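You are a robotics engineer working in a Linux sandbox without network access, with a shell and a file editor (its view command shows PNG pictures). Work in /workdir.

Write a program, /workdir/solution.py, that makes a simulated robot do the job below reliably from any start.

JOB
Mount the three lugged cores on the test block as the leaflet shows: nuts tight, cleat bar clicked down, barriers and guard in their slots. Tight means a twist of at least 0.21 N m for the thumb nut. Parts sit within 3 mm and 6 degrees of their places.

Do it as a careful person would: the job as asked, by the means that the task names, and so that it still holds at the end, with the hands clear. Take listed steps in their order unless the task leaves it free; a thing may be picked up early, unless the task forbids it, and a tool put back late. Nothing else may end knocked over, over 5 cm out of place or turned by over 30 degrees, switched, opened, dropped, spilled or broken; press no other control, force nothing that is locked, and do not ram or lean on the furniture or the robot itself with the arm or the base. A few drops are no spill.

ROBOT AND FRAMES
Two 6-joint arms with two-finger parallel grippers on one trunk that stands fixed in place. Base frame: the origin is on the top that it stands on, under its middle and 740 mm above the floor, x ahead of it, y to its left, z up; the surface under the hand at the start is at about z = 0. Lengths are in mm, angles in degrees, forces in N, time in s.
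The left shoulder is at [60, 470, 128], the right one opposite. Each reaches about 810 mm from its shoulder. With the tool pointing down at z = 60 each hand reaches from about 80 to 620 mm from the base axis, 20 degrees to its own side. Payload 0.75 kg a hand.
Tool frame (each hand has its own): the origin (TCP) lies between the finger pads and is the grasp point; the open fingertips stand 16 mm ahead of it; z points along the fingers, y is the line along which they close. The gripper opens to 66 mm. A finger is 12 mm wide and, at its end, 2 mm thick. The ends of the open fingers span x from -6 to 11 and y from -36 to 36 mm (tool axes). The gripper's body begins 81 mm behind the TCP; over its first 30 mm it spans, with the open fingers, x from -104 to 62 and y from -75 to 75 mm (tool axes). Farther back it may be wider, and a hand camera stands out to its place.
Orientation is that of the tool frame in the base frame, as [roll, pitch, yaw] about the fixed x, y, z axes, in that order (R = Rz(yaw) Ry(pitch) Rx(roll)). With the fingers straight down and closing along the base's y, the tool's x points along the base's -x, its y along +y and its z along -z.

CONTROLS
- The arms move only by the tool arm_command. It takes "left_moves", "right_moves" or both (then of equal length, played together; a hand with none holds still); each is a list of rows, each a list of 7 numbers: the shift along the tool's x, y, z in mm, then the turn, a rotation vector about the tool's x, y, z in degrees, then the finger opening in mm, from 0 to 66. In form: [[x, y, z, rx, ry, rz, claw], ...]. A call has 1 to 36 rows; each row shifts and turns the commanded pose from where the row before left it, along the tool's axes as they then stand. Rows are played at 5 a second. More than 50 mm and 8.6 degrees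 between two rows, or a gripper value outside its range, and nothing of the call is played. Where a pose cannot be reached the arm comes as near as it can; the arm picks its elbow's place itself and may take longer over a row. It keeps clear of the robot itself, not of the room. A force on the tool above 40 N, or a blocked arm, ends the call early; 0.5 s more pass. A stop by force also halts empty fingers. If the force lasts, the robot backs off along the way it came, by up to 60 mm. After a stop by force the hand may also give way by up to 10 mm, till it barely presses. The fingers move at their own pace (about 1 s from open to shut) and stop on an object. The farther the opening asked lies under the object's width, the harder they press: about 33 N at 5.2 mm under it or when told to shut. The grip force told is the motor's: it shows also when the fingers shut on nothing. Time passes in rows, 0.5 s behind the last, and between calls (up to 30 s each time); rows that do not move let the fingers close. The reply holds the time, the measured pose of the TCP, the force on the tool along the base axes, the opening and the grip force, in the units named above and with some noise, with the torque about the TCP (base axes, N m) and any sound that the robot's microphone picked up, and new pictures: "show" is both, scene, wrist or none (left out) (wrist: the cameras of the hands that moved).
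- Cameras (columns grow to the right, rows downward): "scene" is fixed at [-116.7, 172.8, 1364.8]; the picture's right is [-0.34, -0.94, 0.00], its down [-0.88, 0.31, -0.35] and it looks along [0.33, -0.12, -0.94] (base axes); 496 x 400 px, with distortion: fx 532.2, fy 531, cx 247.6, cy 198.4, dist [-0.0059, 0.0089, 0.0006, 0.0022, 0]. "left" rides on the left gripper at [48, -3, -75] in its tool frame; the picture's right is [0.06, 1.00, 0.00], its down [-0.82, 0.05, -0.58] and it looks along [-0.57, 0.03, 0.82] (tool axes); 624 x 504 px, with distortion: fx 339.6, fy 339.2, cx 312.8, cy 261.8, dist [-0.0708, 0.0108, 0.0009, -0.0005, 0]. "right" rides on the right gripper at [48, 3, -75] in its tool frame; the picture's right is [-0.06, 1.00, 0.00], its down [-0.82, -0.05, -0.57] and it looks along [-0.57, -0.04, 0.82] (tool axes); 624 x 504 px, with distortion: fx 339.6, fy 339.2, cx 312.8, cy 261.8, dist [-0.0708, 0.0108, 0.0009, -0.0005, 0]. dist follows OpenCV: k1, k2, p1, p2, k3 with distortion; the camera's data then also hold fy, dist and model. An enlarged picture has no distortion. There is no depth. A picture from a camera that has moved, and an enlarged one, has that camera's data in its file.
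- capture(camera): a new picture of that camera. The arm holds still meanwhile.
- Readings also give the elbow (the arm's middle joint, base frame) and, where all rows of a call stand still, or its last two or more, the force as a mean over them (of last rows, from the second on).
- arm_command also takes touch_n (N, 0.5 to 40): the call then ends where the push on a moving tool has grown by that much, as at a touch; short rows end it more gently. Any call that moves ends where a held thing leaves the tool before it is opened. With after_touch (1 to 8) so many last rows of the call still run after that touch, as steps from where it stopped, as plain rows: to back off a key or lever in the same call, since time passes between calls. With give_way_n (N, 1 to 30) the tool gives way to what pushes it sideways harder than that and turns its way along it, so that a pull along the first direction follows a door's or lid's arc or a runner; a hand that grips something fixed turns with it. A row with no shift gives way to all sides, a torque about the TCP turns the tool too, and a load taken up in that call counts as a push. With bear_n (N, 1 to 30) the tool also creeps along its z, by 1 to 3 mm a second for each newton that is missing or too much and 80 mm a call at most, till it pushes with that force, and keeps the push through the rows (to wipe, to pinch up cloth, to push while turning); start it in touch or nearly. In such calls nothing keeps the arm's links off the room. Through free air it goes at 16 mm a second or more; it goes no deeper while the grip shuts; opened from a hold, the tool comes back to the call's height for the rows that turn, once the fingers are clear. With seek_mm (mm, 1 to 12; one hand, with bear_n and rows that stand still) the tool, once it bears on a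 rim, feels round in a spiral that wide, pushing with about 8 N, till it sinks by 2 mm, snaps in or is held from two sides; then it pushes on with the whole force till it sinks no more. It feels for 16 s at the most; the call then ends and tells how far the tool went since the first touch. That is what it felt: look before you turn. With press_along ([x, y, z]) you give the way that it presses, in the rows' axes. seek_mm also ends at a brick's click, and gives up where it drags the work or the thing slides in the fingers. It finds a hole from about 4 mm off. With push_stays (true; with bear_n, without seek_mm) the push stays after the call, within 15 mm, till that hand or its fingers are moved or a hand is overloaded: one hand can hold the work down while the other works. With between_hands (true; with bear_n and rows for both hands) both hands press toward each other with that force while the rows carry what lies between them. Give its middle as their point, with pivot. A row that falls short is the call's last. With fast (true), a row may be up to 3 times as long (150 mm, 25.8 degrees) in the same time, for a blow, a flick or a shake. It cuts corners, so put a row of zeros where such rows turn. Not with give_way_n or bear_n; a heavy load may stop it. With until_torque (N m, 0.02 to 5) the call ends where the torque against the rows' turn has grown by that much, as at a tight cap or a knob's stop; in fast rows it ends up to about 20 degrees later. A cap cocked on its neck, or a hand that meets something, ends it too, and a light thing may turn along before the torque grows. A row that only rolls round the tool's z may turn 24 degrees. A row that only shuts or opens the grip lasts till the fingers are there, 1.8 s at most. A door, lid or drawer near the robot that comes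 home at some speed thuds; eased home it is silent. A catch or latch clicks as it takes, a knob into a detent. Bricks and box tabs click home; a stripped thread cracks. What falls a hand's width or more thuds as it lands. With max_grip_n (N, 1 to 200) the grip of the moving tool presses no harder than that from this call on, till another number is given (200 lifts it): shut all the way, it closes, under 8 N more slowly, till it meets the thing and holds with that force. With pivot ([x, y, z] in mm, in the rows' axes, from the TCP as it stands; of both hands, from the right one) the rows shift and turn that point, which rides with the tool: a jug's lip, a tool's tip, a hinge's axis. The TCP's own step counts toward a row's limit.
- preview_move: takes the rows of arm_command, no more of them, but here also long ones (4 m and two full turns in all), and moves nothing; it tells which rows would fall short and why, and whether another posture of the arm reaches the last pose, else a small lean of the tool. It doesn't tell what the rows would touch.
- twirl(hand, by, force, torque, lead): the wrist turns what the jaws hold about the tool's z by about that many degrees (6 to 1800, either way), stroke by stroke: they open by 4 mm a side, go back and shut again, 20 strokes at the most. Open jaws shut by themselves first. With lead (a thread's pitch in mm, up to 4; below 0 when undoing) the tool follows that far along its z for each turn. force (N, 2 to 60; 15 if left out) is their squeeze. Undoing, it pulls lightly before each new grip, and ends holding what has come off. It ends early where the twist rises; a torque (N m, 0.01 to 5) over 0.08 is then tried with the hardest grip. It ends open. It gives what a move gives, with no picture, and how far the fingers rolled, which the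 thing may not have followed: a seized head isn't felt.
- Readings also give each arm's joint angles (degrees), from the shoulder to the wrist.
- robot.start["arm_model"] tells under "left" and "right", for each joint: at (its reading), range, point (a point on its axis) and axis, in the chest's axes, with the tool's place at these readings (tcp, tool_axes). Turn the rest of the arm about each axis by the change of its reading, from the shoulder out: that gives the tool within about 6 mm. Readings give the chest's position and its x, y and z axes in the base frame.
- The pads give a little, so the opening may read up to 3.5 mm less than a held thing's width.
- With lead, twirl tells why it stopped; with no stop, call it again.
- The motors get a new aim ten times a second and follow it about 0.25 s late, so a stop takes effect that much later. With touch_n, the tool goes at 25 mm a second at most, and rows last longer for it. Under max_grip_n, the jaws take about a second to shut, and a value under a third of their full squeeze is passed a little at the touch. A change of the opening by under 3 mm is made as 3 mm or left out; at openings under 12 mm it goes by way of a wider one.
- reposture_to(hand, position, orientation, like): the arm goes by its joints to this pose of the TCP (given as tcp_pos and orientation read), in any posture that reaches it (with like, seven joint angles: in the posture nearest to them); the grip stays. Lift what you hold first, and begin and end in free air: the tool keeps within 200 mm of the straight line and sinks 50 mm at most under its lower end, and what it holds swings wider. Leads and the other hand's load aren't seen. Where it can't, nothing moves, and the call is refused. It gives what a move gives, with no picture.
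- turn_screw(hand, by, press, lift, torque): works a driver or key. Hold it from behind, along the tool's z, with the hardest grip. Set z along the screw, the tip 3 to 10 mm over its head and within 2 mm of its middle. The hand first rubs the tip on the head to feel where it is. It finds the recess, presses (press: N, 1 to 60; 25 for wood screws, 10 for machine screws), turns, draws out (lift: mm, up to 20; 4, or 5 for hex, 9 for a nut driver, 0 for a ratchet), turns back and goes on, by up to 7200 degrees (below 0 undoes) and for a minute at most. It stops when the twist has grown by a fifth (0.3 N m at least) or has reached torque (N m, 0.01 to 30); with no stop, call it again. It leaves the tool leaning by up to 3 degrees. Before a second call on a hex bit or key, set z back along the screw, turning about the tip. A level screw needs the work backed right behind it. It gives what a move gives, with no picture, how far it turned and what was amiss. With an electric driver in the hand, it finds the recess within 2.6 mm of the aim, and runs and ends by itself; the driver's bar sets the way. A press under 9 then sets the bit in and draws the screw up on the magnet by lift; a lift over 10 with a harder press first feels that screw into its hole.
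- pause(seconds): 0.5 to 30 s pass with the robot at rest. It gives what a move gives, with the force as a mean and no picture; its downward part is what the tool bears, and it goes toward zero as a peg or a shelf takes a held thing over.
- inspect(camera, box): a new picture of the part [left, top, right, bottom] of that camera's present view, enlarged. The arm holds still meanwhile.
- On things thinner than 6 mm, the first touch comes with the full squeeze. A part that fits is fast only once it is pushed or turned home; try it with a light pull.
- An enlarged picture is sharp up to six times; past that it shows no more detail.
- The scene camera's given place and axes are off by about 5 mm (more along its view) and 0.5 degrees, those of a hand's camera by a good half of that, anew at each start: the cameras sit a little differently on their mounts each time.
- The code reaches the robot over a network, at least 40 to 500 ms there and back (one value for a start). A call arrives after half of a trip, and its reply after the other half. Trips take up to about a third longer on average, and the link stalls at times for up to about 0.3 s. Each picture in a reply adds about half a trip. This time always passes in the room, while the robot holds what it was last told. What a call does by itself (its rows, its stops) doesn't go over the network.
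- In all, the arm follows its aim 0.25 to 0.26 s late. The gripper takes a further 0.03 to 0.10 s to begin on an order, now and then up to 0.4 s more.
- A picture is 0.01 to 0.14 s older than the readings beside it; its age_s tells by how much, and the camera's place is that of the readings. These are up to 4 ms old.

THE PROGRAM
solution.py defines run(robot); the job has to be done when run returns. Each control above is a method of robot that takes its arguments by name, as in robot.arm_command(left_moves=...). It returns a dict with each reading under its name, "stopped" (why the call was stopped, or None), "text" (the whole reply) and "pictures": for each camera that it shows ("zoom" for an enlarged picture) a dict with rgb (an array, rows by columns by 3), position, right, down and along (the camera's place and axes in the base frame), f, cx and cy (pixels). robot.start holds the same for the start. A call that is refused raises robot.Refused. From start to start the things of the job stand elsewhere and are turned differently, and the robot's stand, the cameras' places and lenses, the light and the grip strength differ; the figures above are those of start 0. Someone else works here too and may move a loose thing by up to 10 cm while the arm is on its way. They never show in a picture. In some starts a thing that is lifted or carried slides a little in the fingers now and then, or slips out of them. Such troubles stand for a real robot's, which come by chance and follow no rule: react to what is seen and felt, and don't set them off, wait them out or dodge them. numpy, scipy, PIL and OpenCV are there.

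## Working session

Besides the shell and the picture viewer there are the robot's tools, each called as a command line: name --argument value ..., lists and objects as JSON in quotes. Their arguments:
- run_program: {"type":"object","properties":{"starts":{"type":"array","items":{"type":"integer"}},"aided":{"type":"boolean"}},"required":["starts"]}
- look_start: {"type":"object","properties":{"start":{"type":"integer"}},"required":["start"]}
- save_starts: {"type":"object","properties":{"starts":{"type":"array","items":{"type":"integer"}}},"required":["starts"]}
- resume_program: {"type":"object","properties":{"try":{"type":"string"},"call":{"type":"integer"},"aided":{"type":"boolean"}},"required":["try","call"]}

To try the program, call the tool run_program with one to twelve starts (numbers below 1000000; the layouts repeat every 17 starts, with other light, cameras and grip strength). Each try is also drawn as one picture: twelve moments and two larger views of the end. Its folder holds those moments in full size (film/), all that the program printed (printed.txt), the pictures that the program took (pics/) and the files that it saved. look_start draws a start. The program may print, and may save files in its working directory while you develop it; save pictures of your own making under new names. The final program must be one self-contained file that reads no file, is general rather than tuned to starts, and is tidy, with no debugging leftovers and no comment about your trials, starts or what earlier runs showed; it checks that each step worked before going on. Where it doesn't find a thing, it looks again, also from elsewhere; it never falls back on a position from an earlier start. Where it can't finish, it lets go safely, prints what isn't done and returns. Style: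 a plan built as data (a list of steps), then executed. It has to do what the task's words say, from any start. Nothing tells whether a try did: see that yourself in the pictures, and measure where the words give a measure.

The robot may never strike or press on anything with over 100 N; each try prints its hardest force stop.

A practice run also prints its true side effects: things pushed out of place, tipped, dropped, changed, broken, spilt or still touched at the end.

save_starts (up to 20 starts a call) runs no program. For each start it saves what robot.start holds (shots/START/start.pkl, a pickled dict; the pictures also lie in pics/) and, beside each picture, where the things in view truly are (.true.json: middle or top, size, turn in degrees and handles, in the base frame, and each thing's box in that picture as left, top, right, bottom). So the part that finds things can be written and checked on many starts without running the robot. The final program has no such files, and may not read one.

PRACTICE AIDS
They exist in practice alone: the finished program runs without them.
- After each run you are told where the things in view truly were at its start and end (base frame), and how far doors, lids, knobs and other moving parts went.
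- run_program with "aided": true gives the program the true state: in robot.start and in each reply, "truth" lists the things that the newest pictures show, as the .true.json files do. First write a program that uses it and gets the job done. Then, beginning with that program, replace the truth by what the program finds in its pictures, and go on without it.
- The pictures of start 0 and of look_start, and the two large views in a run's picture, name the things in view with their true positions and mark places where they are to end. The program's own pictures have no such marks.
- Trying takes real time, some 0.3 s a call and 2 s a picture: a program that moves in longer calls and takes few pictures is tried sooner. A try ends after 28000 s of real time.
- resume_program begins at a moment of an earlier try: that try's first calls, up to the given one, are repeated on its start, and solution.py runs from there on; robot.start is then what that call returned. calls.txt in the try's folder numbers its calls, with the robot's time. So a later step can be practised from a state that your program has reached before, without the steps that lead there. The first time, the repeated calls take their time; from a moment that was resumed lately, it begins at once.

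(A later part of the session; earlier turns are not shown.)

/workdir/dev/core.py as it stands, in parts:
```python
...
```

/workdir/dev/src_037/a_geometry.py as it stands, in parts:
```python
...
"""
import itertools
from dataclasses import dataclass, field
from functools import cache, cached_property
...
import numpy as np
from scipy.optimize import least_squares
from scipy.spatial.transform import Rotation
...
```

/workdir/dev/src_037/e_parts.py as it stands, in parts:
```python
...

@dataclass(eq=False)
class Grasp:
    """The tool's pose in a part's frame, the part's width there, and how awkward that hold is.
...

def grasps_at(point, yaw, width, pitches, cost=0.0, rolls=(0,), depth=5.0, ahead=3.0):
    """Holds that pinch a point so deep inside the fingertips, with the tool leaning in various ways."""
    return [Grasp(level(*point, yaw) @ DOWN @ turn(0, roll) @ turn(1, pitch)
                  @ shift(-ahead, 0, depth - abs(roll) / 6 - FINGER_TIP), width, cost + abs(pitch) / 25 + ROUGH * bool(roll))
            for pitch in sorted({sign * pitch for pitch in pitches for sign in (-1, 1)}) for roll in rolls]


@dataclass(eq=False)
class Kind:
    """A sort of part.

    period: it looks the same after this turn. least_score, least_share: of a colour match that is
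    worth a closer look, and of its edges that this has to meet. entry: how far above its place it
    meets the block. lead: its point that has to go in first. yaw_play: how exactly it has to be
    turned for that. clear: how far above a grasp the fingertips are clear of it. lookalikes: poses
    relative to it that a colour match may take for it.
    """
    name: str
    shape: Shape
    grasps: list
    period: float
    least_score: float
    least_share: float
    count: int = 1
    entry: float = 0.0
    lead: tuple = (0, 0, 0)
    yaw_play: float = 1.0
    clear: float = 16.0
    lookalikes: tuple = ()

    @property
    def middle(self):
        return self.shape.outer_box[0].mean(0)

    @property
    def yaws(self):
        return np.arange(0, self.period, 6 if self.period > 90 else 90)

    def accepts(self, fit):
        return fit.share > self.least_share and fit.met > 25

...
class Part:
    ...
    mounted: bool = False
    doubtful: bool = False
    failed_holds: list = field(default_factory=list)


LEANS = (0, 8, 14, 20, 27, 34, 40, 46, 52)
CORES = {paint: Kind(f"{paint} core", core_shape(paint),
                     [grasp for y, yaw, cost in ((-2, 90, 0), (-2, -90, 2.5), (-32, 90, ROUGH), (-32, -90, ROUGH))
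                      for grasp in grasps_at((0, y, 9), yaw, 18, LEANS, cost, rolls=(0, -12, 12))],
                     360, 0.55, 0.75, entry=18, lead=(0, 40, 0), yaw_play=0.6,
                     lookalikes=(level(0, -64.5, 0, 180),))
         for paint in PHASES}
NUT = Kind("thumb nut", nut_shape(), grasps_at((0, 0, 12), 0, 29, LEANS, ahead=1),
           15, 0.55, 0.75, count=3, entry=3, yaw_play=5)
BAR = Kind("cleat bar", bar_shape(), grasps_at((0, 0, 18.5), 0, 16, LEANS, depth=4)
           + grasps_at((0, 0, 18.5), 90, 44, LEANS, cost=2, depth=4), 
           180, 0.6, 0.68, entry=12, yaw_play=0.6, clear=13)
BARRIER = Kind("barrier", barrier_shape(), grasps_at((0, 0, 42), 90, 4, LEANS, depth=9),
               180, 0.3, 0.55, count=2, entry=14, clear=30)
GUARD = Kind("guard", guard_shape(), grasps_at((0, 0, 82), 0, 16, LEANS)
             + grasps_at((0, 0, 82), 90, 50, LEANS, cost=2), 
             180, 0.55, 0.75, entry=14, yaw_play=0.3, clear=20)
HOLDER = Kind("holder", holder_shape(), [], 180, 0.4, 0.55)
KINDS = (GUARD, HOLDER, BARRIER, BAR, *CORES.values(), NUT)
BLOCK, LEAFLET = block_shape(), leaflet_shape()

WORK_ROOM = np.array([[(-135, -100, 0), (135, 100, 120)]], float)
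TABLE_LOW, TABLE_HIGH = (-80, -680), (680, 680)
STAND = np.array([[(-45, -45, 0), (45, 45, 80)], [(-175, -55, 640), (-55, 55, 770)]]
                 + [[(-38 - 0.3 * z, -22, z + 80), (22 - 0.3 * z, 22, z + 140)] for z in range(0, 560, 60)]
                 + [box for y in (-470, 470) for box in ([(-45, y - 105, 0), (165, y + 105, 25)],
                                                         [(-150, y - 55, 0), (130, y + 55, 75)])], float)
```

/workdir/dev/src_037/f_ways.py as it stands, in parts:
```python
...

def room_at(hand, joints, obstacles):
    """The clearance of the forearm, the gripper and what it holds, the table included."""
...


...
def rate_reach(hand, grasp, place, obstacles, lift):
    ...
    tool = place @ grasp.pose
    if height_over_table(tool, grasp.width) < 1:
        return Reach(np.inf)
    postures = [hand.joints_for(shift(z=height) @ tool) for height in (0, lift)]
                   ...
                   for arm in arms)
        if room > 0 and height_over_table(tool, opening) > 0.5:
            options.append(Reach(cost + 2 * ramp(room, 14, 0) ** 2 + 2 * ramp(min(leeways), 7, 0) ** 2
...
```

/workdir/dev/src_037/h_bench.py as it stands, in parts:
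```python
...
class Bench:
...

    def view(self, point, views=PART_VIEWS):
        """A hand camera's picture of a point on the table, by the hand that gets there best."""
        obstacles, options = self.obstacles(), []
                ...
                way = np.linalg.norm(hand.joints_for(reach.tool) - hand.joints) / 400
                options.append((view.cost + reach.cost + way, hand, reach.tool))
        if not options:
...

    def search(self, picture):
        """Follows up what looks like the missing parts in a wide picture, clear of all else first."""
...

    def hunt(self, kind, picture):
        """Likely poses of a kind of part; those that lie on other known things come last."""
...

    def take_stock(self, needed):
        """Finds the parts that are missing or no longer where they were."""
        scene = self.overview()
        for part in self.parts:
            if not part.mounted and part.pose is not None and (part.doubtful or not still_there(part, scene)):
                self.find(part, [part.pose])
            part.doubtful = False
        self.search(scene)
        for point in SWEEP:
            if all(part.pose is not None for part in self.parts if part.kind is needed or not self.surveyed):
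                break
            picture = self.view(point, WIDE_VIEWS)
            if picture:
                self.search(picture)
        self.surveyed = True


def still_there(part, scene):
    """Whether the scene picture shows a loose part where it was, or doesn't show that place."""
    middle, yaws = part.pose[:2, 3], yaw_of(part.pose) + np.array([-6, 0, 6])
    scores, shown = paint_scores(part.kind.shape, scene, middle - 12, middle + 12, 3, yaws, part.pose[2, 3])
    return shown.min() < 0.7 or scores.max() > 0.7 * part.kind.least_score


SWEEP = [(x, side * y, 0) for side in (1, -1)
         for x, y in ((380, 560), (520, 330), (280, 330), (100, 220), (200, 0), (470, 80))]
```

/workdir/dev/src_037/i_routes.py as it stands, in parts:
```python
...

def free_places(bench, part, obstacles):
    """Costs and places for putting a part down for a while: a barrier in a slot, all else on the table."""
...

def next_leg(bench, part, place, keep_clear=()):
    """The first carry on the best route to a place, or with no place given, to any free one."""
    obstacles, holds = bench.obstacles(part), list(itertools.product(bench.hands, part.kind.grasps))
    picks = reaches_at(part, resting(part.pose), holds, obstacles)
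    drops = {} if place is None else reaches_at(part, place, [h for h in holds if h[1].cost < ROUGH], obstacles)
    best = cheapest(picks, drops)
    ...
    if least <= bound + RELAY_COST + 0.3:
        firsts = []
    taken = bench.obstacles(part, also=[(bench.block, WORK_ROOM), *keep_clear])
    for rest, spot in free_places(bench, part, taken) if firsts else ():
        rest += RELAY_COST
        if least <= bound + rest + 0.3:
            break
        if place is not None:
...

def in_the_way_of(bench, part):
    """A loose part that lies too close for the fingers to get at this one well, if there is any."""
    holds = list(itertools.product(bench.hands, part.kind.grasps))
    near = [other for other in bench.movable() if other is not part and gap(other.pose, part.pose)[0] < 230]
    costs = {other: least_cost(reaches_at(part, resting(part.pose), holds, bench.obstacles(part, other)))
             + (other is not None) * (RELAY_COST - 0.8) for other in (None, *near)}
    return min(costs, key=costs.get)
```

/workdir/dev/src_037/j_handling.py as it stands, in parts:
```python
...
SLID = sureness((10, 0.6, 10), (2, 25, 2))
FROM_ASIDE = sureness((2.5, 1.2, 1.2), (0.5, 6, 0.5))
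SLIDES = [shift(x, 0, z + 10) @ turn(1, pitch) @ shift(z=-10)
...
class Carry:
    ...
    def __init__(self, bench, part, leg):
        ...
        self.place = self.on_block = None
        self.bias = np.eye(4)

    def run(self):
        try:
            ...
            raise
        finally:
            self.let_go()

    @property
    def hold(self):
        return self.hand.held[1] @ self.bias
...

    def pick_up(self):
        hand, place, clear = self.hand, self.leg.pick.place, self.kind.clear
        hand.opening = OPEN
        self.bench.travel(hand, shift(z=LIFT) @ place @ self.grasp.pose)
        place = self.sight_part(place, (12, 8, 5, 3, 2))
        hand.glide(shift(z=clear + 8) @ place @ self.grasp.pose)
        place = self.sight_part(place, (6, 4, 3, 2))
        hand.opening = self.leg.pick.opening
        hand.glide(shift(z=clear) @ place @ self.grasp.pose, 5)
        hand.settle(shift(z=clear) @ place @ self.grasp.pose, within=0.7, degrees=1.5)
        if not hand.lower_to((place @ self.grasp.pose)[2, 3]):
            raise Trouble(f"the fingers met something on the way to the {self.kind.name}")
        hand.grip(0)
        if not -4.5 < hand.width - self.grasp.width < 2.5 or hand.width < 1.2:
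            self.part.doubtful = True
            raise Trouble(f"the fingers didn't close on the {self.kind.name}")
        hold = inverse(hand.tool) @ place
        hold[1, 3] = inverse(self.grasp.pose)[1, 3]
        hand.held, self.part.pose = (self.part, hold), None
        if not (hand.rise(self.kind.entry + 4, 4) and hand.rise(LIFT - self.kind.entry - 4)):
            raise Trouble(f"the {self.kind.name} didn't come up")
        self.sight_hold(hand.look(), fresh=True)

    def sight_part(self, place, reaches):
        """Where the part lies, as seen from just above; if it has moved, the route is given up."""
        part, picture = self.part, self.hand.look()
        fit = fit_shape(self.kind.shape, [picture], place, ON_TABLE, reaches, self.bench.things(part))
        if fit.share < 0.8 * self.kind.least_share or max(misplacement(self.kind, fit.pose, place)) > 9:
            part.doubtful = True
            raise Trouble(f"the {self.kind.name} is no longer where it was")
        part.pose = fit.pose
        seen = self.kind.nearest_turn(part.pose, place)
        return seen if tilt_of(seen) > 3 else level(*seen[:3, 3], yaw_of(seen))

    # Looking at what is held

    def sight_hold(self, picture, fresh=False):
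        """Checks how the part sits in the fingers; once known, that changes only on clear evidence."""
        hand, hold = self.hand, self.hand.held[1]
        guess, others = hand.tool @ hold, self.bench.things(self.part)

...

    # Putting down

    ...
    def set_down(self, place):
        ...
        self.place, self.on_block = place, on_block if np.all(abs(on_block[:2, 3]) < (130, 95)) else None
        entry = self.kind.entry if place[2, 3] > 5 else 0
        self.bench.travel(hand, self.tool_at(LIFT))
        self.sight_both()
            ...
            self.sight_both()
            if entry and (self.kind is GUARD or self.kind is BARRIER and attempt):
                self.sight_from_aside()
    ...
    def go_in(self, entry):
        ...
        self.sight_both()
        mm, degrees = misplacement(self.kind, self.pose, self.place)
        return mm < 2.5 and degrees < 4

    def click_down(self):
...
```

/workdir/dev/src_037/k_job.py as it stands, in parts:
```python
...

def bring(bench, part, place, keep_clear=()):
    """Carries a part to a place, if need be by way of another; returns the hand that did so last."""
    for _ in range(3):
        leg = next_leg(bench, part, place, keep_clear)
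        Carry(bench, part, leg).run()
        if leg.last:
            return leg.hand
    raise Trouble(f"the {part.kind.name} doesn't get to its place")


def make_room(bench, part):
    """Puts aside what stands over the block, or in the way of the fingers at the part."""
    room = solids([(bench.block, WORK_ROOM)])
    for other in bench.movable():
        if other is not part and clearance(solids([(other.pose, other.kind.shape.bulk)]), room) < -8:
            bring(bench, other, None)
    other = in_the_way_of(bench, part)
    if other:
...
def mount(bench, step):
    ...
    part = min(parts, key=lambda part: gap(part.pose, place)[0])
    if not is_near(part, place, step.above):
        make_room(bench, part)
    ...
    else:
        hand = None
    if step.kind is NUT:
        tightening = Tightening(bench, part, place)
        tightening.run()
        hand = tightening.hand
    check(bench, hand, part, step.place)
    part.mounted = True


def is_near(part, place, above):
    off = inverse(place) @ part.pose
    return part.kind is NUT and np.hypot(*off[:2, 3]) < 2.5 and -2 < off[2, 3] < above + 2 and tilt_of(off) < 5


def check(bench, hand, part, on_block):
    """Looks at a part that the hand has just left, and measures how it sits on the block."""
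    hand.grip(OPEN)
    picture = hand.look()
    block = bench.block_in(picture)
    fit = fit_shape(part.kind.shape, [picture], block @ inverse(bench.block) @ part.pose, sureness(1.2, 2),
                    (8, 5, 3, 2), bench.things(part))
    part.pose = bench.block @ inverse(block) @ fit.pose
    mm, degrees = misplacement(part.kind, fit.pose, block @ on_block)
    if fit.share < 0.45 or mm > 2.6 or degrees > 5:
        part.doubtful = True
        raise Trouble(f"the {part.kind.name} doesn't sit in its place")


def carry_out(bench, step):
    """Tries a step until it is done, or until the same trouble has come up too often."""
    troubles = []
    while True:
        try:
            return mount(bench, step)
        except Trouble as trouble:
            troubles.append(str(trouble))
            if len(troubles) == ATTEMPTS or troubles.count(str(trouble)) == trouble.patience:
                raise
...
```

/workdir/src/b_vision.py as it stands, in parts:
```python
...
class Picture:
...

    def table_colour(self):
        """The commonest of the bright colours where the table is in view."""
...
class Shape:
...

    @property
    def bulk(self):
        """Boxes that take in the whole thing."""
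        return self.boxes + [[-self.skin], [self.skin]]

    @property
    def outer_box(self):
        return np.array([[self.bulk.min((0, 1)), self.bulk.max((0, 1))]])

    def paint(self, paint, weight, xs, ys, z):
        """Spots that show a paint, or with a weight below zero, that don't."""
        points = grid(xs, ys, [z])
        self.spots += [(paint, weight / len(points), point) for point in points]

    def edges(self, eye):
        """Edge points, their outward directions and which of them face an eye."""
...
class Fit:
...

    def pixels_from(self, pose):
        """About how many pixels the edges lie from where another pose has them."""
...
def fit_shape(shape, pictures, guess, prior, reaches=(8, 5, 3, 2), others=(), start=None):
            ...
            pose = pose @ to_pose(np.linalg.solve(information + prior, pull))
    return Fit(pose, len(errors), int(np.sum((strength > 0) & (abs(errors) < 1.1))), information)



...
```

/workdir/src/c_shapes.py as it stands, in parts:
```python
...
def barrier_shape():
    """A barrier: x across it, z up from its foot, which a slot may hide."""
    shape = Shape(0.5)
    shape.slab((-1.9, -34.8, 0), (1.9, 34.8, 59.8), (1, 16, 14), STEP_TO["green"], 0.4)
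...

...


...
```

```bash
cd /workdir; python3 - <<'EOF'
exec(open('/workdir/dev/sub.py').read())
sub('src/a_geometry.py','import itertools\n','import copy\nimport itertools\n','from scipy.optimize','from scipy import ndimage\nfrom scipy.optimize')
cut('src/c_shapes.py','def fallen_nut_shape():','def fallen_bar_shape','''def fallen_nut_shape():
    shape = nut_shape()
    shape.ring((0, 0, 0), 8.6, 30, EITHER, -Z, (0, 90), outline=True)
    shape.tube((0, 0, 0.5), (0, 0, 6), 8.9, 2, EITHER)
    shape.ring((0, 0, 0.5), 4.4, 16, DARK, -Z)
    shape.boxes = np.array([[(-x * radius, -y * radius, low), (x * radius, y * radius, high)]
                            for x, y in ((0.7, 0.7), (0.92, 0.38), (0.38, 0.92))
                            for radius, low, high in ((14.2, 6.6, 17), (8.4, 0.8, 7))])
    return shape


''')
sub('src/b_vision.py','''    def table_colour(self):''','''    def without(self, bodies):
        """A copy with some more bodies masked."""
        picture = copy.copy(self)
        picture.hidden = self.hidden.copy()
        picture.hide(bodies)
        return picture

    def table_colour(self):''',
'''    def edges(self, eye):''','''    @property
    def main_paints(self):
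        totals = {}
        for paint, weight, _ in self.spots:
            totals[paint] = totals.get(paint, 0) + max(weight, 0)
        return [paint for paint, total in totals.items() if total > 0.25]

    def heights(self, pose):
        """The heights of the lowest and the highest edge point."""
        z = apply(pose, self.table[:, :3])[:, 2]
        girth = self.table[:, 19] * np.sqrt(np.maximum(1 - (self.table[:, 3:6] @ pose[2, :3]) ** 2, 0))
        return (z - girth).min(), (z + girth).max()

    def edges(self, eye):''',
'''    return Fit(pose, len(errors), int(np.sum((strength > 0) & (abs(errors) < 1.1))), information)

''','''    return Fit(pose, len(errors), int(np.sum((strength > 0) & (abs(errors) < 1.1))), information)
''',
'''    def pixels_from(self, pose):''','''    @property
    def merit(self):
        return self.met * self.share

    def pixels_from(self, pose):''')
open('/workdir/src/b_vision.py','a').write('''
def paint_at(pictures, paint, points):
    """How well the pictures that have a clear view of each point agree that it shows a paint."""
    total = views = 0
    for picture in pictures:
        pixels = picture.pixels(points)
        u, v = np.moveaxis(np.round(pixels).astype(int).clip(0, (picture.width - 1, picture.height - 1)), -1, 0)
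        clear = picture.shows(pixels)
        total, views = total + clear * picture.paints[paint][v, u], views + clear
    return (total / np.maximum(views, min(len(pictures), 2))) ** 2


def paint_blobs(shape, pictures, low, high):
    """Paints and points of the patches of a box that show one of a shape's paints, largest first."""
    axes = [np.arange(a, b + 1, 4) for a, b in zip(low, high)]
    points, blobs = grid(*axes), []
    for paint in shape.main_paints:
        painted = paint_at(pictures, paint, points).reshape([len(axis) for axis in axes]) > 0.3
        labels = ndimage.label(painted, np.ones((3, 3, 3)))[0].ravel()
        blobs += [(paint, points[labels == label]) for label in np.flatnonzero(np.bincount(labels) > 7) if label]
    return sorted(blobs, key=lambda blob: -len(blob[1]))


def poses_on_blob(shape, pictures, blob, rests, count=70, swarm=1600):
    """Differing poses that put a shape's paints where the pictures have them.

    A swarm of poses climbs toward a better match; half of them lie in one of the given ways on the
    table, and the others in any way.
    """
    random, middle = np.random.default_rng(0), shape.outer_box[0].mean(0)
    paints, weights, spots = (np.array(column) for column in zip(*shape.spots))
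    spots, level_ones = spots - middle, np.arange(swarm) < swarm // 2

    def rate(turns, places):
        points = places[:, None] + spots @ turns.transpose(0, 2, 1)
        lowest = (places[:, None, 2] + turns[:, 2] @ (corners_of(shape.boxes).reshape(-1, 3) - middle).T).min(1)
        return np.minimum(lowest + 2, 0) / 20 + sum(
            paint_at(pictures, paint, points[:, paints == paint]) @ weights[paints == paint] for paint in set(paints))

    lying = np.array([turn(2, random.uniform(0, 360)) @ rests[k % len(rests)] for k in range(swarm)])
    turns = np.where(level_ones[:, None, None], lying[:, :3, :3], Rotation.random(swarm, random).as_matrix())
    anchors = random.choice(spots[(paints == blob[0]) & (weights > 0)], swarm)
    places = random.choice(blob[1], swarm) - (turns @ anchors[..., None])[..., 0]
    places[level_ones, 2] = lying[level_ones, 2] @ np.r_[middle, 1]
    scores, freedom = rate(turns, places), np.where(level_ones[:, None], (12, 12, 0, 0, 0, 20), (9, 9, 9, 15, 15, 15))
    for scale in np.geomspace(1, 0.1, 30):
        steps = random.normal(size=(swarm, 6)) * freedom * scale
        tried = Rotation.from_rotvec(steps[:, 3:], degrees=True).as_matrix() @ turns, places + steps[:, :3]
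        rated = rate(*tried)
        better = rated > scores
        turns[better], places[better], scores[better] = tried[0][better], tried[1][better], rated[better]
    marks, poses = np.c_[places / 14, turns[..., 2] / 0.3], []
    while len(poses) < count and scores.max() > 0.1:
        best = scores.argmax()
        poses.append(shift(*places[best] - turns[best] @ middle))
        poses[-1][:3, :3] = turns[best]
        scores[np.linalg.norm(marks - marks[best], axis=1) < 1] = 0
    return poses


def fit_anyhow(shape, pictures, starts, others):
    """The best fit from many starts, tried again from all round that one."""
    random, middle = np.random.default_rng(0), shift(*shape.outer_box[0].mean(0))
    prior = seen_from(sureness(10, 20), middle)
    fits = [fit_shape(shape, pictures, start, prior, (12, 8, 5, 3, 2), others) for start in starts]
    for _ in range(3):
        fits.sort(key=lambda fit: -fit.merit)
        fits += [fit_shape(shape, pictures, fit.pose @ middle @ to_pose(random.normal(size=6) * (2, 2, 2, 8, 8, 8))
                           @ inverse(middle), prior, (8, 5, 3, 2, 2), others) for fit in fits[:4] * 2]
    return max(fits, key=lambda fit: fit.merit, default=Fit(np.eye(4)))
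''')
EOF
grep -n "met \* fit.share" src/*.py; python3 -c "import scipy; print(scipy.__version__)"
```

```text
src/h_bench.py:206:        best = max(filter(kind.accepts, fits), key=lambda fit: fit.met * fit.share, default=None)
src/j_handling.py:101:            slid = max((fit_from(slide, SLID, (10, 6, 3, 2)) for slide in SLIDES), key=lambda fit: fit.met * fit.share)
1.16.1
```

```bash
cd /workdir; python3 - <<'EOF'
exec(open('/workdir/dev/sub.py').read())
cut('src/e_parts.py','def grasps_at(','@dataclass(eq=False)\nclass Kind','''def grasps_at(point, yaw, width, pitches, cost=0.0, rolls=(0,), depth=5.0, ahead=3.0):
    """Holds that pinch a point so deep inside the fingertips, with the tool leaning in various ways."""
    return [Grasp(level(*point, yaw) @ DOWN @ turn(0, roll) @ turn(1, pitch)
                  @ shift(-ahead, 0, depth - abs(roll) / 6 - FINGER_TIP), width, cost + abs(pitch) / 25 + ROUGH * bool(roll))
            for pitch in sorted({sign * pitch for pitch in pitches for sign in (-1, 1)}) for roll in rolls]


@dataclass
class Pinch:
    """Holds for a fallen part: the fingers close along a frame's y axis and come from any side."""
    frame: np.ndarray
    width: float
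    cost: float = 0.0
    depth: float = 5.0
    aheads: tuple = (3.0,)
    pitches: tuple = tuple(np.arange(0, 360, 7.5))

    def grasps(self):
        return [Grasp(self.frame @ turn(2, yaw) @ DOWN @ turn(1, pitch) @ shift(-ahead, 0, self.depth - FINGER_TIP),
                      self.width, self.cost) for yaw, pitch, ahead in grid((0, 180), self.pitches, self.aheads)]


@dataclass
class Fallen:
    """What it takes to set a part upright again: its edges as seen from any side, the holds that it
    offers, and the turns in which it may be let go on the way, the upright one first."""
    shape: Shape
    pinches: list
    turns: list

    @cached_property
    def grasps(self):
        body = solids([(np.eye(4), self.shape.boxes)])
        return [grasp for pinch in self.pinches for grasp in pinch.grasps()
                if clearance(solids([(grasp.pose, gripper_boxes(round(grasp.width) + 2))]), body) > 0]

    @cached_property
    def rests(self):
        """The part on the table in each of those turns, above the origin."""
        middle = self.shape.outer_box[0].mean(0)
        poses = [turned @ shift(*-middle) for turned in self.turns]
        return [shift(z=-self.shape.heights(pose)[0]) @ pose for pose in poses]


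''')
sub('src/e_parts.py','''    grasps: list
    period: float''','''    grasps: list
    fallen: Fallen
    period: float''',
'''    def accepts(self, fit):''','''    def edges_at(self, pose):
        return self.shape if tilt_of(pose) < 15 else self.fallen.shape

    def accepts(self, fit):''',
'''    doubtful: bool = False
''','''    doubtful: bool = False
    fallen: bool = False
    last_seen: np.ndarray = None
''')
cut('src/e_parts.py','LEANS = (0','KINDS = (','''LEANS = (0, 8, 14, 20, 27, 34, 40, 46, 52)
ALONG_X, ALONG_Z, TIP_CORNERS = turn(2, 90), turn(0, 90), (0.4, 3.8, 7.3)
CORE_GRASPS = [grasp for y, yaw, cost in ((-2, 90, 0), (-2, -90, 2.5), (-32, 90, ROUGH), (-32, -90, ROUGH))
               for grasp in grasps_at((0, y, 9), yaw, 18, LEANS, cost, rolls=(0, -12, 12))]
CORE_PINCHES = [Pinch(shift(0, y, 9) @ turn(1, roll) @ ALONG_X, 18, abs(y + 10) / 30, 2.5, pitches=(0, -18, 18, -36, 36))
                for y, roll in grid((-2, -32, -62), np.arange(0, 360, 10))]
CORE_TURNS = [turn(1, roll) for roll in (0, 20, -20, 40, -40, 110, -110, 130, -130, 150, -150, 180)]
CORES = {paint: Kind(f"{paint} core", core_shape(paint), CORE_GRASPS,
                     Fallen(fallen_core_shape(paint), CORE_PINCHES, CORE_TURNS),
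                     360, 0.55, 0.75, entry=18, lead=(0, 40, 0), yaw_play=0.6, lookalikes=(level(0, -64.5, 0, 180),))
         for paint in PHASES}
NUT = Kind("thumb nut", nut_shape(), grasps_at((0, 0, 12), 0, 29, LEANS, ahead=1),
           Fallen(fallen_nut_shape(),
                  [Pinch(shift(z=12), 29, depth=4), Pinch(shift(z=2.5), 18, 1.5, 2, TIP_CORNERS),
                   Pinch(shift(z=9) @ ALONG_Z, 18, 1.5, 2, pitches=(0,))],
                  [turn(0, roll) for roll in (0, 90, 180)]),
           15, 0.55, 0.75, count=3, entry=3, yaw_play=5)
BAR = Kind("cleat bar", bar_shape(),
           grasps_at((0, 0, 18.5), 0, 16, LEANS, depth=4) + grasps_at((0, 0, 18.5), 90, 44, LEANS, 2, depth=4),
           Fallen(fallen_bar_shape(),
                  [Pinch(shift(z=18.5) @ ALONG_X, 44, depth=4), Pinch(shift(z=18.5), 16, depth=4),
                   Pinch(shift(z=12) @ ALONG_Z, 24, 0.5, 3), Pinch(shift(z=5.5), 22, 0.5, 3),
                   Pinch(shift(60, 0, 5.5) @ ALONG_Z, 11, 2, 3), Pinch(shift(60, 0, 5.5), 22, 2, 3)],
                  [turn(0, roll) for roll in (0, 45, 90, 140, 180)]),
           180, 0.6, 0.68, entry=12, yaw_play=0.6, clear=13)
BARRIER = Kind("barrier", barrier_shape(), grasps_at((0, 0, 42), 90, 4, LEANS, depth=9),
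               Fallen(fallen_barrier_shape(),
                      [Pinch(shift(z=30) @ ALONG_X, 4, depth=-12), Pinch(shift(z=30) @ ALONG_Z, 60, 1, 0.7, TIP_CORNERS)],
                      [np.eye(4), turn(0, 90), turn(1, 90)]),
               180, 0.3, 0.55, count=2, entry=14, clear=30)
GUARD = Kind("guard", guard_shape(), grasps_at((0, 0, 82), 0, 16, LEANS) + grasps_at((0, 0, 82), 90, 50, LEANS, 2),
             Fallen(fallen_guard_shape(),
                    [Pinch(shift(z=83) @ ALONG_X, 50), Pinch(shift(z=83), 16),
                     Pinch(shift(OUTER_SLOT, 0, 33) @ ALONG_X, 4, 3, -10)],
                    [turn(0, roll) for roll in (0, 90, 140, 180)]),
             180, 0.55, 0.75, entry=14, yaw_play=0.3, clear=20)
HOLDER = Kind("holder", holder_shape(), [], None, 180, 0.4, 0.55)
''')
sub('src/e_parts.py','''BLOCK, LEAFLET = block_shape(), leaflet_shape()
''','''BLOCK, LEAFLET = block_shape(), leaflet_shape()
BLOCK_PAINTS = np.array([box for x in PHASES.values() for box in ([(x - 15, -37, 12), (x + 15, -7, 13)],
                                                                  [(x - 13, STUD_Y - 13, 27), (x + 13, STUD_Y + 13, 33)])])
''')
sub('src/f_ways.py','''def room_at(hand''','''def is_from_above(tool, opening):
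    """Whether the fingers point down steeply enough, and stay clear of the table."""
    return tool[2, 2] < -0.55 and height_over_table(tool, opening) > 0.3


def room_at(hand''',
'''    if height_over_table(tool, grasp.width) < 1:
        return''','''    if not is_from_above(tool, grasp.width):
        return''',
'''        if room > 0 and height_over_table(tool, opening) > 0.5:''','''        if room > 0 and is_from_above(tool, opening):''')
sub('src/h_bench.py','''    def view(self, point, views=PART_VIEWS):
        """A hand camera's picture of a point on the table, by the hand that gets there best."""''','''    def view(self, point, views=PART_VIEWS, unlike=()):
        """A picture of a point by the hand that gets there best, from elsewhere than some other pictures."""''',
'''                options.append((view.cost + reach.cost + way, hand, reach.tool))''','''                alike = sum(5 * ramp(gap(reach.tool @ hand.eye, other.pose)[0], 170, 0) for other in unlike)
                options.append((view.cost + reach.cost + way + alike, hand, reach.tool))''',
'key=lambda fit: fit.met * fit.share','key=lambda fit: fit.merit')
cut('src/h_bench.py','    def search(self, picture):','    def hunt(self','''    def blobs(self, part, pictures, low, high):
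        """Patches that have a part's paint and don't belong to anything known."""
        known = [apply(pose, corners_of(BLOCK_PAINTS if shape is BLOCK else shape.bulk))
                 for shape, pose in self.things(part)]
        pictures = [picture.without(np.vstack([corners_of(STAND), *known])) for picture in pictures]
        return pictures, paint_blobs(part.kind.fallen.shape, pictures, low, high)

    def find_fallen(self, part, point, tries=2):
        """Finds a part that may lie in any way near a point, from three sides."""
        kind, pictures, part.pose = part.kind, [], None
        for _ in range(3):
            pictures += filter(None, [self.view(point, unlike=pictures)])
        masked, blobs = self.blobs(part, pictures, (*point[:2] - 110, 2), (*point[:2] + 110, 110)) if pictures else ((), ())
        for blob in blobs[:2]:
            starts = poses_on_blob(kind.fallen.shape, masked, blob, kind.fallen.rests)
            fit = fit_anyhow(kind.fallen.shape, pictures, starts, self.things(part))
            pose = right_way_up(kind, fit.pose)
            if fit.share > 0.8 * kind.least_share and fit.met > 70 and not self.is_taken(pose, part, kind):
                part.pose, part.fallen = grounded(kind, pose), not self.stands_well(kind, pose)
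                break
        middle = blobs[0][1].mean(0) if blobs else point
        if part.pose is not None:
            middle = apply(part.pose, kind.middle)
        if tries > 1 and np.linalg.norm((middle - point)[:2]) > 45:
            self.find_fallen(part, middle, tries - 1)

    def stands_well(self, kind, pose):
        """Whether a part is upright on the table, or a barrier in a slot."""
        if kind is BARRIER:
            return tilt_of(pose) < 4 and any(gap(pose, slot)[0] < 5 for slot in self.slots())
        return tilt_of(pose) < 4 and abs(pose[2, 3]) < 4

    def look_again(self, part):
        part.last_seen = apply(part.pose, part.kind.middle)
        if part.fallen:
            self.find_fallen(part, part.last_seen)
        else:
            self.find(part, [part.pose])

    def search(self, picture, tried):
        """Follows up what looks like the missing parts in a wide picture: upright at first, then fallen."""
        if self.leaflet is not None:
            picture.hide(apply(self.leaflet, corners_of(LEAFLET.bulk)))
        for kind in KINDS:
            missing = [part for part in self.missing() if part.kind is kind and not part.fallen]
            if missing:
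                guesses = iter(self.slots() if kind is BARRIER else self.hunt(kind, picture))
                for part in missing:
                    self.find(part, guesses)
        for part in self.missing():
            if part.last_seen is not None and part.kind.fallen:
                blobs = self.blobs(part, [picture], (*TABLE_LOW, 16), (*TABLE_HIGH, 16))[1]
                points = sorted((points.mean(0) for _, points in blobs), key=lambda p: np.linalg.norm(p - part.last_seen))
                for point in [point for point in points if np.linalg.norm(point - part.last_seen) < 400][:3]:
                    if part.pose is None and all(np.linalg.norm(point - other) > 40 for other in tried):
                        tried.append(point)
                        self.find_fallen(part, point)

    def missing(self):
        return [part for part in self.parts if part.pose is None]

''')
cut('src/h_bench.py','    def take_stock(self','def still_there','''    def take_stock(self, needed):
        """Finds the parts that are missing or no longer where they were."""
        scene, tried = self.overview(), []
        for part in self.parts:
            if not part.mounted and part.pose is not None and (part.doubtful or not still_there(part, scene)):
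                self.look_again(part)
            part.doubtful = False
        self.search(scene, tried)
        lost = [(*part.last_seen[:2], 0) for part in self.missing() if part.last_seen is not None]
        for point in [*lost, *lost, self.block[:3, 3], *SWEEP]:
            if not any(part.kind is needed or part.fallen or not self.surveyed for part in self.missing()):
                break
            picture = self.view(point, WIDE_VIEWS, unlike=self.wide_views[-1:])
            if picture:
                self.search(picture, tried)
        for part in self.missing():
            part.last_seen = self.block[:3, 3] if part.last_seen is None else part.last_seen
        self.surveyed = True


def right_way_up(kind, pose):
    """A barrier is the same either way up."""
    return pose @ shift(z=2 * kind.middle[2]) @ turn(0, 180) if kind is BARRIER and pose[2, 2] < 0 else pose


def grounded(kind, pose):
    """A pose that was measured as about touching the table, put exactly so."""
    lowest = kind.fallen.shape.heights(pose)[0]
    return shift(z=-lowest) @ pose if lowest < 3.5 else pose


''')
sub('src/h_bench.py','''        scene, tried = self.overview(), []
''','''        scene, picture, tried = self.overview(), None, []
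''','unlike=self.wide_views[-1:])','unlike=[picture] if picture else ())',
'''    return shown.min() < 0.7 or''','''    return part.fallen or shown.min() < 0.7 or''')
cut('src/i_routes.py','def free_places(','def next_leg','''def free_places(bench, part, obstacles, rest=np.eye(4)):
    """Costs and places for putting a part down for a while: a barrier on edge in a slot, all else on the table."""
    if part.kind is BARRIER and abs(rest[2, 0]) < 0.5:
        return [(0, slot @ turn(2, yaw) @ rest) for slot in bench.slots() for yaw in (0, 180)[:1 + (rest[2, 2] < 0.5)]
                if not bench.is_taken(slot, part if part.fallen else None, BARRIER)]
    bulk, places = part.kind.shape.outer_box, []
    yaws = np.arange(0, part.kind.period if rest[2, 2] > 0.99 else 360, 30)
    for x, y, yaw in grid(np.arange(130, 470, 40), np.arange(-520, 521, 40), yaws):
        place = level(x, y, 0, yaw) @ rest
        if np.all(abs(apply(place, corners_of(bulk))[..., :2]) < (485, 560)):
            room = clearance(solids([(place, bulk)]), obstacles, 90)
            if room > 12:
                crowded = ramp(room, 25 + 0.6 * bulk[..., 2].max() + 30 * part.fallen, 12)
                places.append((gap(place, part.pose)[0] / 1000 + 1.5 * crowded, place))
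    return sorted(places, key=lambda item: item[0])


def righting_leg(bench, part, obstacles, taken):
    """The carry that leaves a fallen part most nearly upright, at a place where it can be turned on."""
    kind, grasps = part.kind, part.kind.fallen.grasps
    picks = reaches_at(part, part.pose, itertools.product(bench.hands, grasps), obstacles)
    for reach in picks.values():
        reach.cost += 3 * (1 + reach.tool[2, 2]) + 4 * abs(reach.tool[2, 1])
    for rest in kind.fallen.rests:
        rest = shift(z=5 * (0.1 < abs(rest[2, 2]) < 0.99)) @ rest
        spots = free_places(bench, part, taken, rest) if picks else []
        usable = {grasp for _, spot in spots[:1] for grasp in grasps
                  if any(is_from_above(place @ grasp.pose, grasp.width + 8) for place in kind.turns(spot))}
        firsts, legs = likeliest({hold: picks[hold] for hold in picks if hold[1] in usable}, 8), []
        onward = sorted(usable, key=lambda grasp: grasp.pose[2, 2] + grasp.cost / 10)[:8]
        for cost, spot in spots[:600] if firsts else ():
            leg = cheapest(picks, reaches_at(part, spot, firsts, obstacles))
            cost += least_cost(reaches_at(part, spot, itertools.product(bench.hands, onward), obstacles)) if leg else np.inf
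            legs += [(cost + leg.cost, leg)] if cost < np.inf else []
            if len(legs) == 25:
                break
        if legs:
            leg = min(legs, key=lambda item: item[0])[1]
            leg.last = False
            return leg
    raise Trouble(f"neither hand can get at the fallen {kind.name}", patience=2)


''')
sub('src/i_routes.py','''    picks = reaches_at(part, resting(part.pose), holds, obstacles)
    drops''','''    taken = bench.obstacles(part, also=[(bench.block, WORK_ROOM), *keep_clear])
    if part.fallen:
        return righting_leg(bench, part, obstacles, taken)
    picks = reaches_at(part, resting(part.pose), holds, obstacles)
    drops''','''        firsts = []
    taken = bench.obstacles(part, also=[(bench.block, WORK_ROOM), *keep_clear])
''','''        firsts = []
''')
EOF
```

```text
(no output)
```

```bash
cd /workdir; python3 - <<'EOF'
exec(open('/workdir/dev/sub.py').read())
cut('src/i_routes.py','def in_the_way_of(',None,'''def in_the_way_of(bench, part):
    """A loose part that lies too close for the fingers to get at this one well, if there is any."""
    grasps, worth = (part.kind.fallen.grasps, 10) if part.fallen else (part.kind.grasps, RELAY_COST - 0.8)
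    holds = list(itertools.product(bench.hands, grasps))

    def cost(*without):
        return least_cost(reaches_at(part, resting(part.pose), holds, bench.obstacles(part, *without)))

    near = [other for other in bench.movable() if other is not part and gap(other.pose, part.pose)[0] < 230]
    costs = {None: cost()}
    if costs[None] > worth:
        costs.update({other: cost(other) + worth for other in near})
    return min(costs, key=costs.get)
''')
sub('src/j_handling.py','''FROM_ASIDE = sureness((2.5, 1.2, 1.2), (0.5, 6, 0.5))''','''FROM_ASIDE = sureness((2.5, 0.8, 2), (0.5, 6, 0.5))''',
'''        self.bias = np.eye(4)
''','''        self.bias = np.eye(4)
        self.edge_on = self.kind is BARRIER and self.grasp.width < 6
''',
'''        finally:
            self.let_go()
''','''        finally:
            if self.part.pose is None and not self.hand.held:
                self.part.fallen, self.part.last_seen = True, self.hand.tool[:3, 3] * (1, 1, 0)
            self.let_go()
''')
cut('src/j_handling.py','    def pick_up(self):','    # Putting down','''    def pick_up(self):
        hand, place, opening = self.hand, self.leg.pick.place, self.leg.pick.opening
        hand.opening = OPEN
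        self.bench.travel(hand, shift(z=LIFT) @ place @ self.grasp.pose)
        place = self.sight_part(place, (12, 8, 5, 3, 2))
        clear = self.height_with_room(place @ self.grasp.pose, opening)
        hand.glide(shift(z=clear + 8) @ place @ self.grasp.pose)
        place = self.sight_part(place, (6, 4, 3, 2))
        tool, hand.opening = place @ self.grasp.pose, opening
        hand.glide(shift(z=clear) @ tool, 5)
        hand.settle(shift(z=clear) @ tool, within=0.7, degrees=1.5)
        to_the_table = self.part.fallen and height_over_table(tool, opening) < 2
        if not hand.lower_to(tool[2, 3] - 1.5 * to_the_table):
            raise Trouble(f"the fingers met something on the way to the {self.kind.name}")
        hand.grip(0)
        if not -4.5 < hand.width - self.grasp.width < 2.5 or hand.width < 1.2:
            self.part.doubtful = True
            raise Trouble(f"the fingers didn't close on the {self.kind.name}")
        off = between(hand.tool, tool) * ((1, 0, 1, 0, 1, 0) if self.edge_on else (1, 0, 1, 1, 1, 1))
        hand.held, self.part.pose = (self.part, to_pose(off) @ inverse(self.grasp.pose)), None
        if not (hand.rise(self.kind.entry + 4, 4) and hand.rise(LIFT - self.kind.entry - 4)):
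            raise Trouble(f"the {self.kind.name} didn't come up")
        self.sight_hold(hand.look(), fresh=True)

    def height_with_room(self, tool, opening):
        """How far above a grasp the fingers have room to be lined up."""
        obstacles, boxes = self.bench.obstacles(), gripper_boxes(round(opening))
        heights = np.arange(self.kind.clear, LIFT - 8, 5)
        return next((z for z in heights if clearance(solids([(shift(z=z) @ tool, boxes)]), obstacles) > 7), heights[-1])

    def sight_part(self, place, reaches):
        """Where the part lies, as seen from just above; if it has moved, the route is given up."""
        part, kind = self.part, self.kind
        prior = seen_from(ON_TABLE, inverse(place) @ shift(*apply(place, kind.middle)))
        fit = fit_shape(kind.edges_at(place), [self.hand.look()], place, prior, reaches, self.bench.things(part))
        if fit.share < (0.65 if part.fallen else 0.8) * kind.least_share or max(misplacement(kind, fit.pose, place)) > 9:
            part.doubtful = True
            raise Trouble(f"the {kind.name} is no longer where it was")
        part.pose = grounded(kind, fit.pose) if part.fallen else fit.pose
        seen = kind.nearest_turn(part.pose, place)
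        return seen if tilt_of(seen) > 3 else level(*seen[:3, 3], yaw_of(seen))

    # Looking at what is held

    def fit_held(self, picture, guess, sure, reaches):
        """Fits the part that is held; where it is poorly met, as if it had slid in the fingers."""
        hold, others = self.hold, self.bench.things(self.part)

        def fit_from(slide, sure, reaches):
            return fit_shape(self.kind.edges_at(guess), [picture], guess, seen_from(sure, inverse(hold)), reaches,
                             others, guess @ inverse(hold) @ slide @ hold)

        fit = fit_from(np.eye(4), sure, reaches)
        if fit.share < max(self.kind.least_share, 0.7):
            slid = max((fit_from(slide, SLID, (10, 6, 3, 2)) for slide in SLIDES), key=lambda fit: fit.merit)
            return slid if slid.share > fit.share + 0.15 else fit
        return fit

    def sight_hold(self, picture, fresh=False):
        """Checks how the part sits in the fingers; once known, that changes only on clear evidence."""
        hand = self.hand
        if self.edge_on:
            return
        guess = hand.tool @ hand.held[1]
        fit = self.fit_held(picture, guess, JUST_GRIPPED, (12, 8, 5, 3, 2) if fresh else (4, 3, 2))
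        if fit.share < 0.4 and not self.part.fallen:
            raise Trouble(f"the {self.kind.name} isn't in the fingers as it should be")
        if fit.share >= 0.4 and (fresh or fit.pixels_from(guess) > 0.8):
            hand.held = self.part, inverse(hand.tool) @ fit.pose

    def sight_both(self):
        """Measures the hold, and the place as this hand's camera sees it."""
        picture = self.hand.look()
        self.sight_hold(picture)
        if self.on_block is not None:
            self.place = self.bench.block_in(picture, (self.kind.shape, self.pose)) @ self.on_block

    def sight_from_aside(self):
        picture = self.bench.view_beside(self.hand, apply(self.pose, self.kind.middle))
        if picture is None:
            return
        guess = self.pose
        if self.on_block is not None:
            block = self.bench.block_in(picture, (self.kind.shape, guess))
            guess = block @ self.on_block @ inverse(self.place) @ guess
        fit = self.fit_held(picture, guess, FROM_ASIDE, (14, 10, 6, 4, 3, 2))
        if self.kind.accepts(fit):
            self.bias = self.bias @ inverse(guess) @ fit.pose

''')
sub('src/j_handling.py','''        entry = self.kind.entry if place[2, 3] > 5 else 0
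''','''        entry = self.kind.entry if self.kind.shape.heights(place)[0] > 9 or self.on_block is not None else 0
''','''(self.kind is GUARD or self.kind is BARRIER and attempt)''','''self.kind in (GUARD, BARRIER)''',
'''        mm, degrees = misplacement(self.kind, self.pose, self.place)
        return mm < 2.5 and degrees < 4
''','''        short = np.clip(self.height, -2, 3 if entry > 12 else 1.5)
        mm, degrees = misplacement(self.kind, shift(z=-short) @ self.pose, self.place)
        return mm < 2.5 and degrees < 4 or not entry and mm < 10
''')
sub('src/c_shapes.py','''    """A barrier: x across it, z up from its foot, which a slot may hide."""''','''    """A barrier: x across it, z up from its foot."""''','''    shape.table = shape.table[shape.table[:, 2] > 1]
''','')
cut('src/k_job.py','def bring(','def make_room','''def bring(bench, part, place, keep_clear=()):
    """Carries a part to a place, if need be by way of others; returns the hand that did so last."""
    for _ in range(7):
        leg = next_leg(bench, part, place, keep_clear)
        Carry(bench, part, leg).run()
        if leg.last:
            return leg.hand
        if part.fallen:
            bench.look_again(part)
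            if part.pose is None:
                raise Trouble(f"the {part.kind.name} isn't where it was put down")
            if place is None or is_near(part, place):
                return None
    raise Trouble(f"the {part.kind.name} doesn't get to its place")


''')
cut('src/k_job.py','    if not is_near(part, place, step.above):','def carry_out','''    hand = None
    if not is_near(part, place, step.above):
        make_room(bench, part)
        hand = bring(bench, part, place @ shift(z=step.above))
        if step.above:
            check(bench, hand, part, step.place @ shift(z=step.above))
    if step.kind is NUT:
        tightening = Tightening(bench, part, place)
        tightening.run()
        hand = tightening.hand
    check(bench, hand, part, step.place)
    part.mounted, part.fallen = True, False


def is_near(part, place, above=0.0):
    """Whether a part needs no carrying; the bar does, as only its click tells that it is home."""
    height = np.clip((inverse(place) @ part.pose)[2, 3], 0, above)
    mm, degrees = misplacement(part.kind, part.pose, place @ shift(z=height))
    return part.kind is not BAR and mm < 2.5 and degrees < 5


def check(bench, hand, part, on_block):
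    """Measures how a part sits on the block, with the hand that has just left it if there is one."""
    if hand:
        hand.grip(OPEN)
    picture = hand.look() if hand else bench.view(apply(part.pose, part.kind.middle))
    block = bench.block_in(picture)
    fit = fit_shape(part.kind.shape, [picture], block @ inverse(bench.block) @ part.pose, sureness(1.2, 2),
                    (8, 5, 3, 2), bench.things(part))
    part.pose = bench.block @ inverse(block) @ fit.pose
    mm, degrees = misplacement(part.kind, fit.pose, block @ on_block)
    if fit.share < 0.45 or mm > 2.6 or degrees > 5:
        part.doubtful = True
        raise Trouble(f"the {part.kind.name} doesn't sit in its place")


''')
EOF
cat > dev/t16.py <<'EOF'
from off import *
for k in KINDS:
    if k.fallen:
        t=time.time(); g=k.fallen.grasps; print(k.name,len(g),'of',sum(len(p.grasps()) for p in k.fallen.pinches),'%.1fs'%(time.time()-t),k.fallen.shape.main_paints,[round(apply(r,k.middle)[2],1) for r in k.fallen.rests])
b=load('036_start33/state_0.pkl')
for kind in (NUT,CORES['red'],BAR,GUARD,BARRIER):
    part=[p for p in b.parts if p.kind is kind][0]; old=part.pose
    part.pose=level(150,250,0,40)@kind.fallen.rests[-1]; part.fallen=True
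    if kind is GUARD: part.pose=level(300,250,0,40)@kind.fallen.rests[-2]
    for i in range(5):
        t=time.time()
        try: leg=next_leg(b,part,None)
        except Trouble as e: print(e,time.time()-t); break
        print(kind.name,leg.hand.side,'w',leg.grasp.width,'lean %.0f %.0f'%(180-tilt_of(leg.pick.tool),180-tilt_of(leg.drop.tool)),'cost %.1f %.1f'%(leg.pick.cost,leg.drop.cost),P(part.pose),'->',P(leg.drop.place),'%.1fs'%(time.time()-t))
        part.pose=grounded(kind,shift(z=-5*(0.1<abs(leg.drop.place[2,2])<.99))@leg.drop.place)
        if tilt_of(part.pose)<50: break
    part.pose=old; part.fallen=False
EOF
cd dev; OMP_NUM_THREADS=1 python3 t16.py 2>&1 | tail -40
```

```text
guard 132 of 288 0.1s ['yellow', 'black'] [np.float64(45.5), np.float64(35.0), np.float64(41.1), np.float64(48.5)]
barrier 384 of 384 0.1s ['green'] [np.float64(29.7), np.float64(34.8), np.float64(1.9)]
cleat bar 304 of 576 0.1s ['black'] [np.float64(10.8), np.float64(15.4), np.float64(11.0), np.float64(13.6), np.float64(12.8)]
red core 1080 of 1080 0.2s ['red'] [np.float64(7.4), np.float64(10.4), np.float64(10.4), np.float64(12.3), np.float64(12.3), np.float64(9.4), np.float64(9.4), np.float64(9.8), np.float64(9.8), np.float64(10.1), np.float64(10.1), np.float64(10.4)]
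yellow core 1080 of 1080 0.2s ['yellow'] [np.float64(7.4), np.float64(10.4), np.float64(10.4), np.float64(12.3), np.float64(12.3), np.float64(9.4), np.float64(9.4), np.float64(9.8), np.float64(9.8), np.float64(10.1), np.float64(10.1), np.float64(10.4)]
blue core 1080 of 1080 0.2s ['blue'] [np.float64(7.4), np.float64(10.4), np.float64(10.4), np.float64(12.3), np.float64(12.3), np.float64(9.4), np.float64(9.4), np.float64(9.8), np.float64(9.8), np.float64(10.1), np.float64(10.1), np.float64(10.4)]
thumb nut 148 of 386 0.1s ['yellow'] [np.float64(8.0), np.float64(14.4), np.float64(10.0)]
neither hand can get at the fallen thumb nut 2.7930550575256348
neither hand can get at the fallen red core 0.2873857021331787
neither hand can get at the fallen cleat bar 0.1881575584411621
neither hand can get at the fallen guard 0.1481771469116211
neither hand can get at the fallen barrier 0.1246950626373291
```

```bash
cd /workdir/dev; cat > t17.py <<'EOF'
from off import *
from collections import Counter
b=load('036_start33/state_0.pkl')
print([(p.kind.name,P(p.pose)) for p in b.parts],P(b.block))
kind=NUT
part=[p for p in b.parts if p.kind is kind][0]
part.pose=level(150,250,0,40)@kind.fallen.rests[-1]; part.fallen=True
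ob=b.obstacles(part)
print(Counter(why(b.hands[0],g,part.pose,ob) for g in kind.fallen.grasps))
EOF
python3 t17.py
```

```text
[('guard', 'None'), ('holder', 'None'), ('barrier', 'None'), ('barrier', 'None'), ('cleat bar', 'None'), ('red core', 'None'), ('yellow core', 'None'), ('blue core', 'None'), ('thumb nut', 'None'), ('thumb nut', 'None'), ('thumb nut', 'None')] (325 -99 0 | -90 t0)
Counter({'joint0@0': 53, 'obst': 38, 'table': 25, 'joint4@0': 22, 'joint5@0': 5, 'joint1@0': 4, 'joint5@1': 1})
```

```bash
cd /workdir/dev; cat > t16.py <<'EOF'
from off import *
b=load(sys.argv[1]+'/state_1.pkl'); rng=np.random.default_rng(int(sys.argv[2]))
for kind in (NUT,CORES['blue'],BAR,GUARD,BARRIER):
  for rep in range(2):
    part=[p for p in b.parts if p.kind is kind][0]; old=part.pose; part.fallen=True
    rest=kind.fallen.rests[-1-(kind is GUARD)*(1+rep)-2*(kind is BAR)*rep]
    while True:
        part.pose=level(rng.uniform(120,450),rng.uniform(-450,450),0,rng.uniform(0,360))@rest
        if clearance(solids([(part.pose,kind.shape.bulk)]),b.obstacles(part))>3: break
    for i in range(5):
        t=time.time()
        try: leg=next_leg(b,part,None)
        except Trouble as e: print(e,P(part.pose),time.time()-t); break
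        print(' '*i,kind.name,leg.hand.side,'w',leg.grasp.width,'lean %.0f %.0f'%(180-tilt_of(leg.pick.tool),180-tilt_of(leg.drop.tool)),'cost %.1f %.1f'%(leg.pick.cost,leg.drop.cost),P(part.pose),'->',P(leg.drop.place),'%.1fs'%(time.time()-t))
        part.pose=grounded(kind,shift(z=-5*(0.1<abs(leg.drop.place[2,2])<.99))@leg.drop.place)
        if tilt_of(part.pose)<50: break
        if kind is BAR and 130<tilt_of(part.pose)<150: part.pose=level(*part.pose[:2,3],0,0)@turn(2,np.degrees(np.arctan2(part.pose[1,0],part.pose[0,0])))@kind.fallen.rests[2]
    part.pose=old; part.fallen=False
EOF
OMP_NUM_THREADS=1 python3 t16.py 036_start33 1 2>&1 | tail -40
```

```text
 thumb nut left w 29 lean 37 54 cost 0.6 0.2 (289 405 18 | 0 t180) -> (282 396 14 | 45 t90) 4.3s
  thumb nut left w 29 lean 45 45 cost 0.9 0.2 (282 396 14 | 45 t90) -> (290 400 0 | 30 t0) 12.0s
 thumb nut left w 29 lean 38 54 cost 0.6 0.2 (129 228 18 | 0 t180) -> (210 249 14 | -105 t90) 4.9s
  thumb nut left w 29 lean 37 53 cost 0.6 0.2 (210 249 14 | -105 t90) -> (210 240 0 | 45 t0) 8.3s
 blue core left w 18 lean 20 50 cost 1.9 0.7 (229 260 18 | 0 t180) -> (210 233 17 | 90 t110) 4.9s
  blue core left w 18 lean 20 50 cost 1.9 0.4 (210 233 12 | 90 t110) -> (210 275 12 | 90 t40) 3.1s
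 blue core left w 18 lean 20 50 cost 2.4 0.9 (133 26 18 | 0 t180) -> (250 273 17 | -90 t110) 10.0s
  blue core left w 18 lean 20 50 cost 1.8 0.4 (250 273 12 | -90 t110) -> (210 275 12 | -90 t40) 5.1s
 cleat bar left w 22 lean 30 48 cost 1.0 0.3 (141 127 24 | 0 t180) -> (166 206 27 | -150 t140) 4.3s
  cleat bar left w 24 lean 0 45 cost 0.4 0.3 (172 197 11 | -150 t90) -> (210 272 12 | -0 t45) 3.6s
 cleat bar left w 24 lean 8 45 cost 0.3 0.3 (179 283 11 | -114 t90) -> (210 288 12 | 180 t45) 3.5s
 guard left w 4 lean 2 52 cost 1.6 1.5 (399 310 76 | 170 t140) -> (324 440 35 | -90 t90) 1.5s
  guard left w 50 lean 37 53 cost 0.6 0.1 (324 440 35 | -90 t90) -> (370 440 0 | -120 t0) 1.2s
 guard left w 4 lean 0 0 cost 1.6 1.5 (150 196 35 | -29 t90) -> (284 440 35 | 90 t90) 1.5s
  guard left w 50 lean 37 53 cost 0.6 0.1 (284 440 35 | 90 t90) -> (370 440 0 | -120 t0) 1.7s
 barrier left w 60 lean 0 0 cost 0.5 0.6 (194 213 2 | 76 t90) -> (170 210 2 | -90 t90) 1.3s
  barrier left w 60 lean 0 0 cost 0.6 0.6 (170 210 2 | -90 t90) -> (170 210 2 | -90 t90) 1.3s
   barrier left w 60 lean 0 0 cost 0.6 0.6 (170 210 2 | -90 t90) -> (170 210 2 | -90 t90) 1.3s
    barrier left w 60 lean 0 0 cost 0.6 0.6 (170 210 2 | -90 t90) -> (170 210 2 | -90 t90) 1.3s
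     barrier left w 60 lean 0 0 cost 0.6 0.6 (170 210 2 | -90 t90) -> (170 210 2 | -90 t90) 1.3s
 barrier right w 60 lean 8 8 cost 0.7 0.5 (187 -140 2 | 114 t90) -> (410 -490 2 | -90 t90) 1.4s
  barrier right w 60 lean 37 54 cost 1.1 0.7 (410 -490 2 | -90 t90) -> (262 -363 46 | 83 t90) 0.3s
   barrier right w 4 lean 45 45 cost 1.0 0.1 (262 -363 46 | 83 t90) -> (371 -211 12 | -90 t0) 0.8s
```

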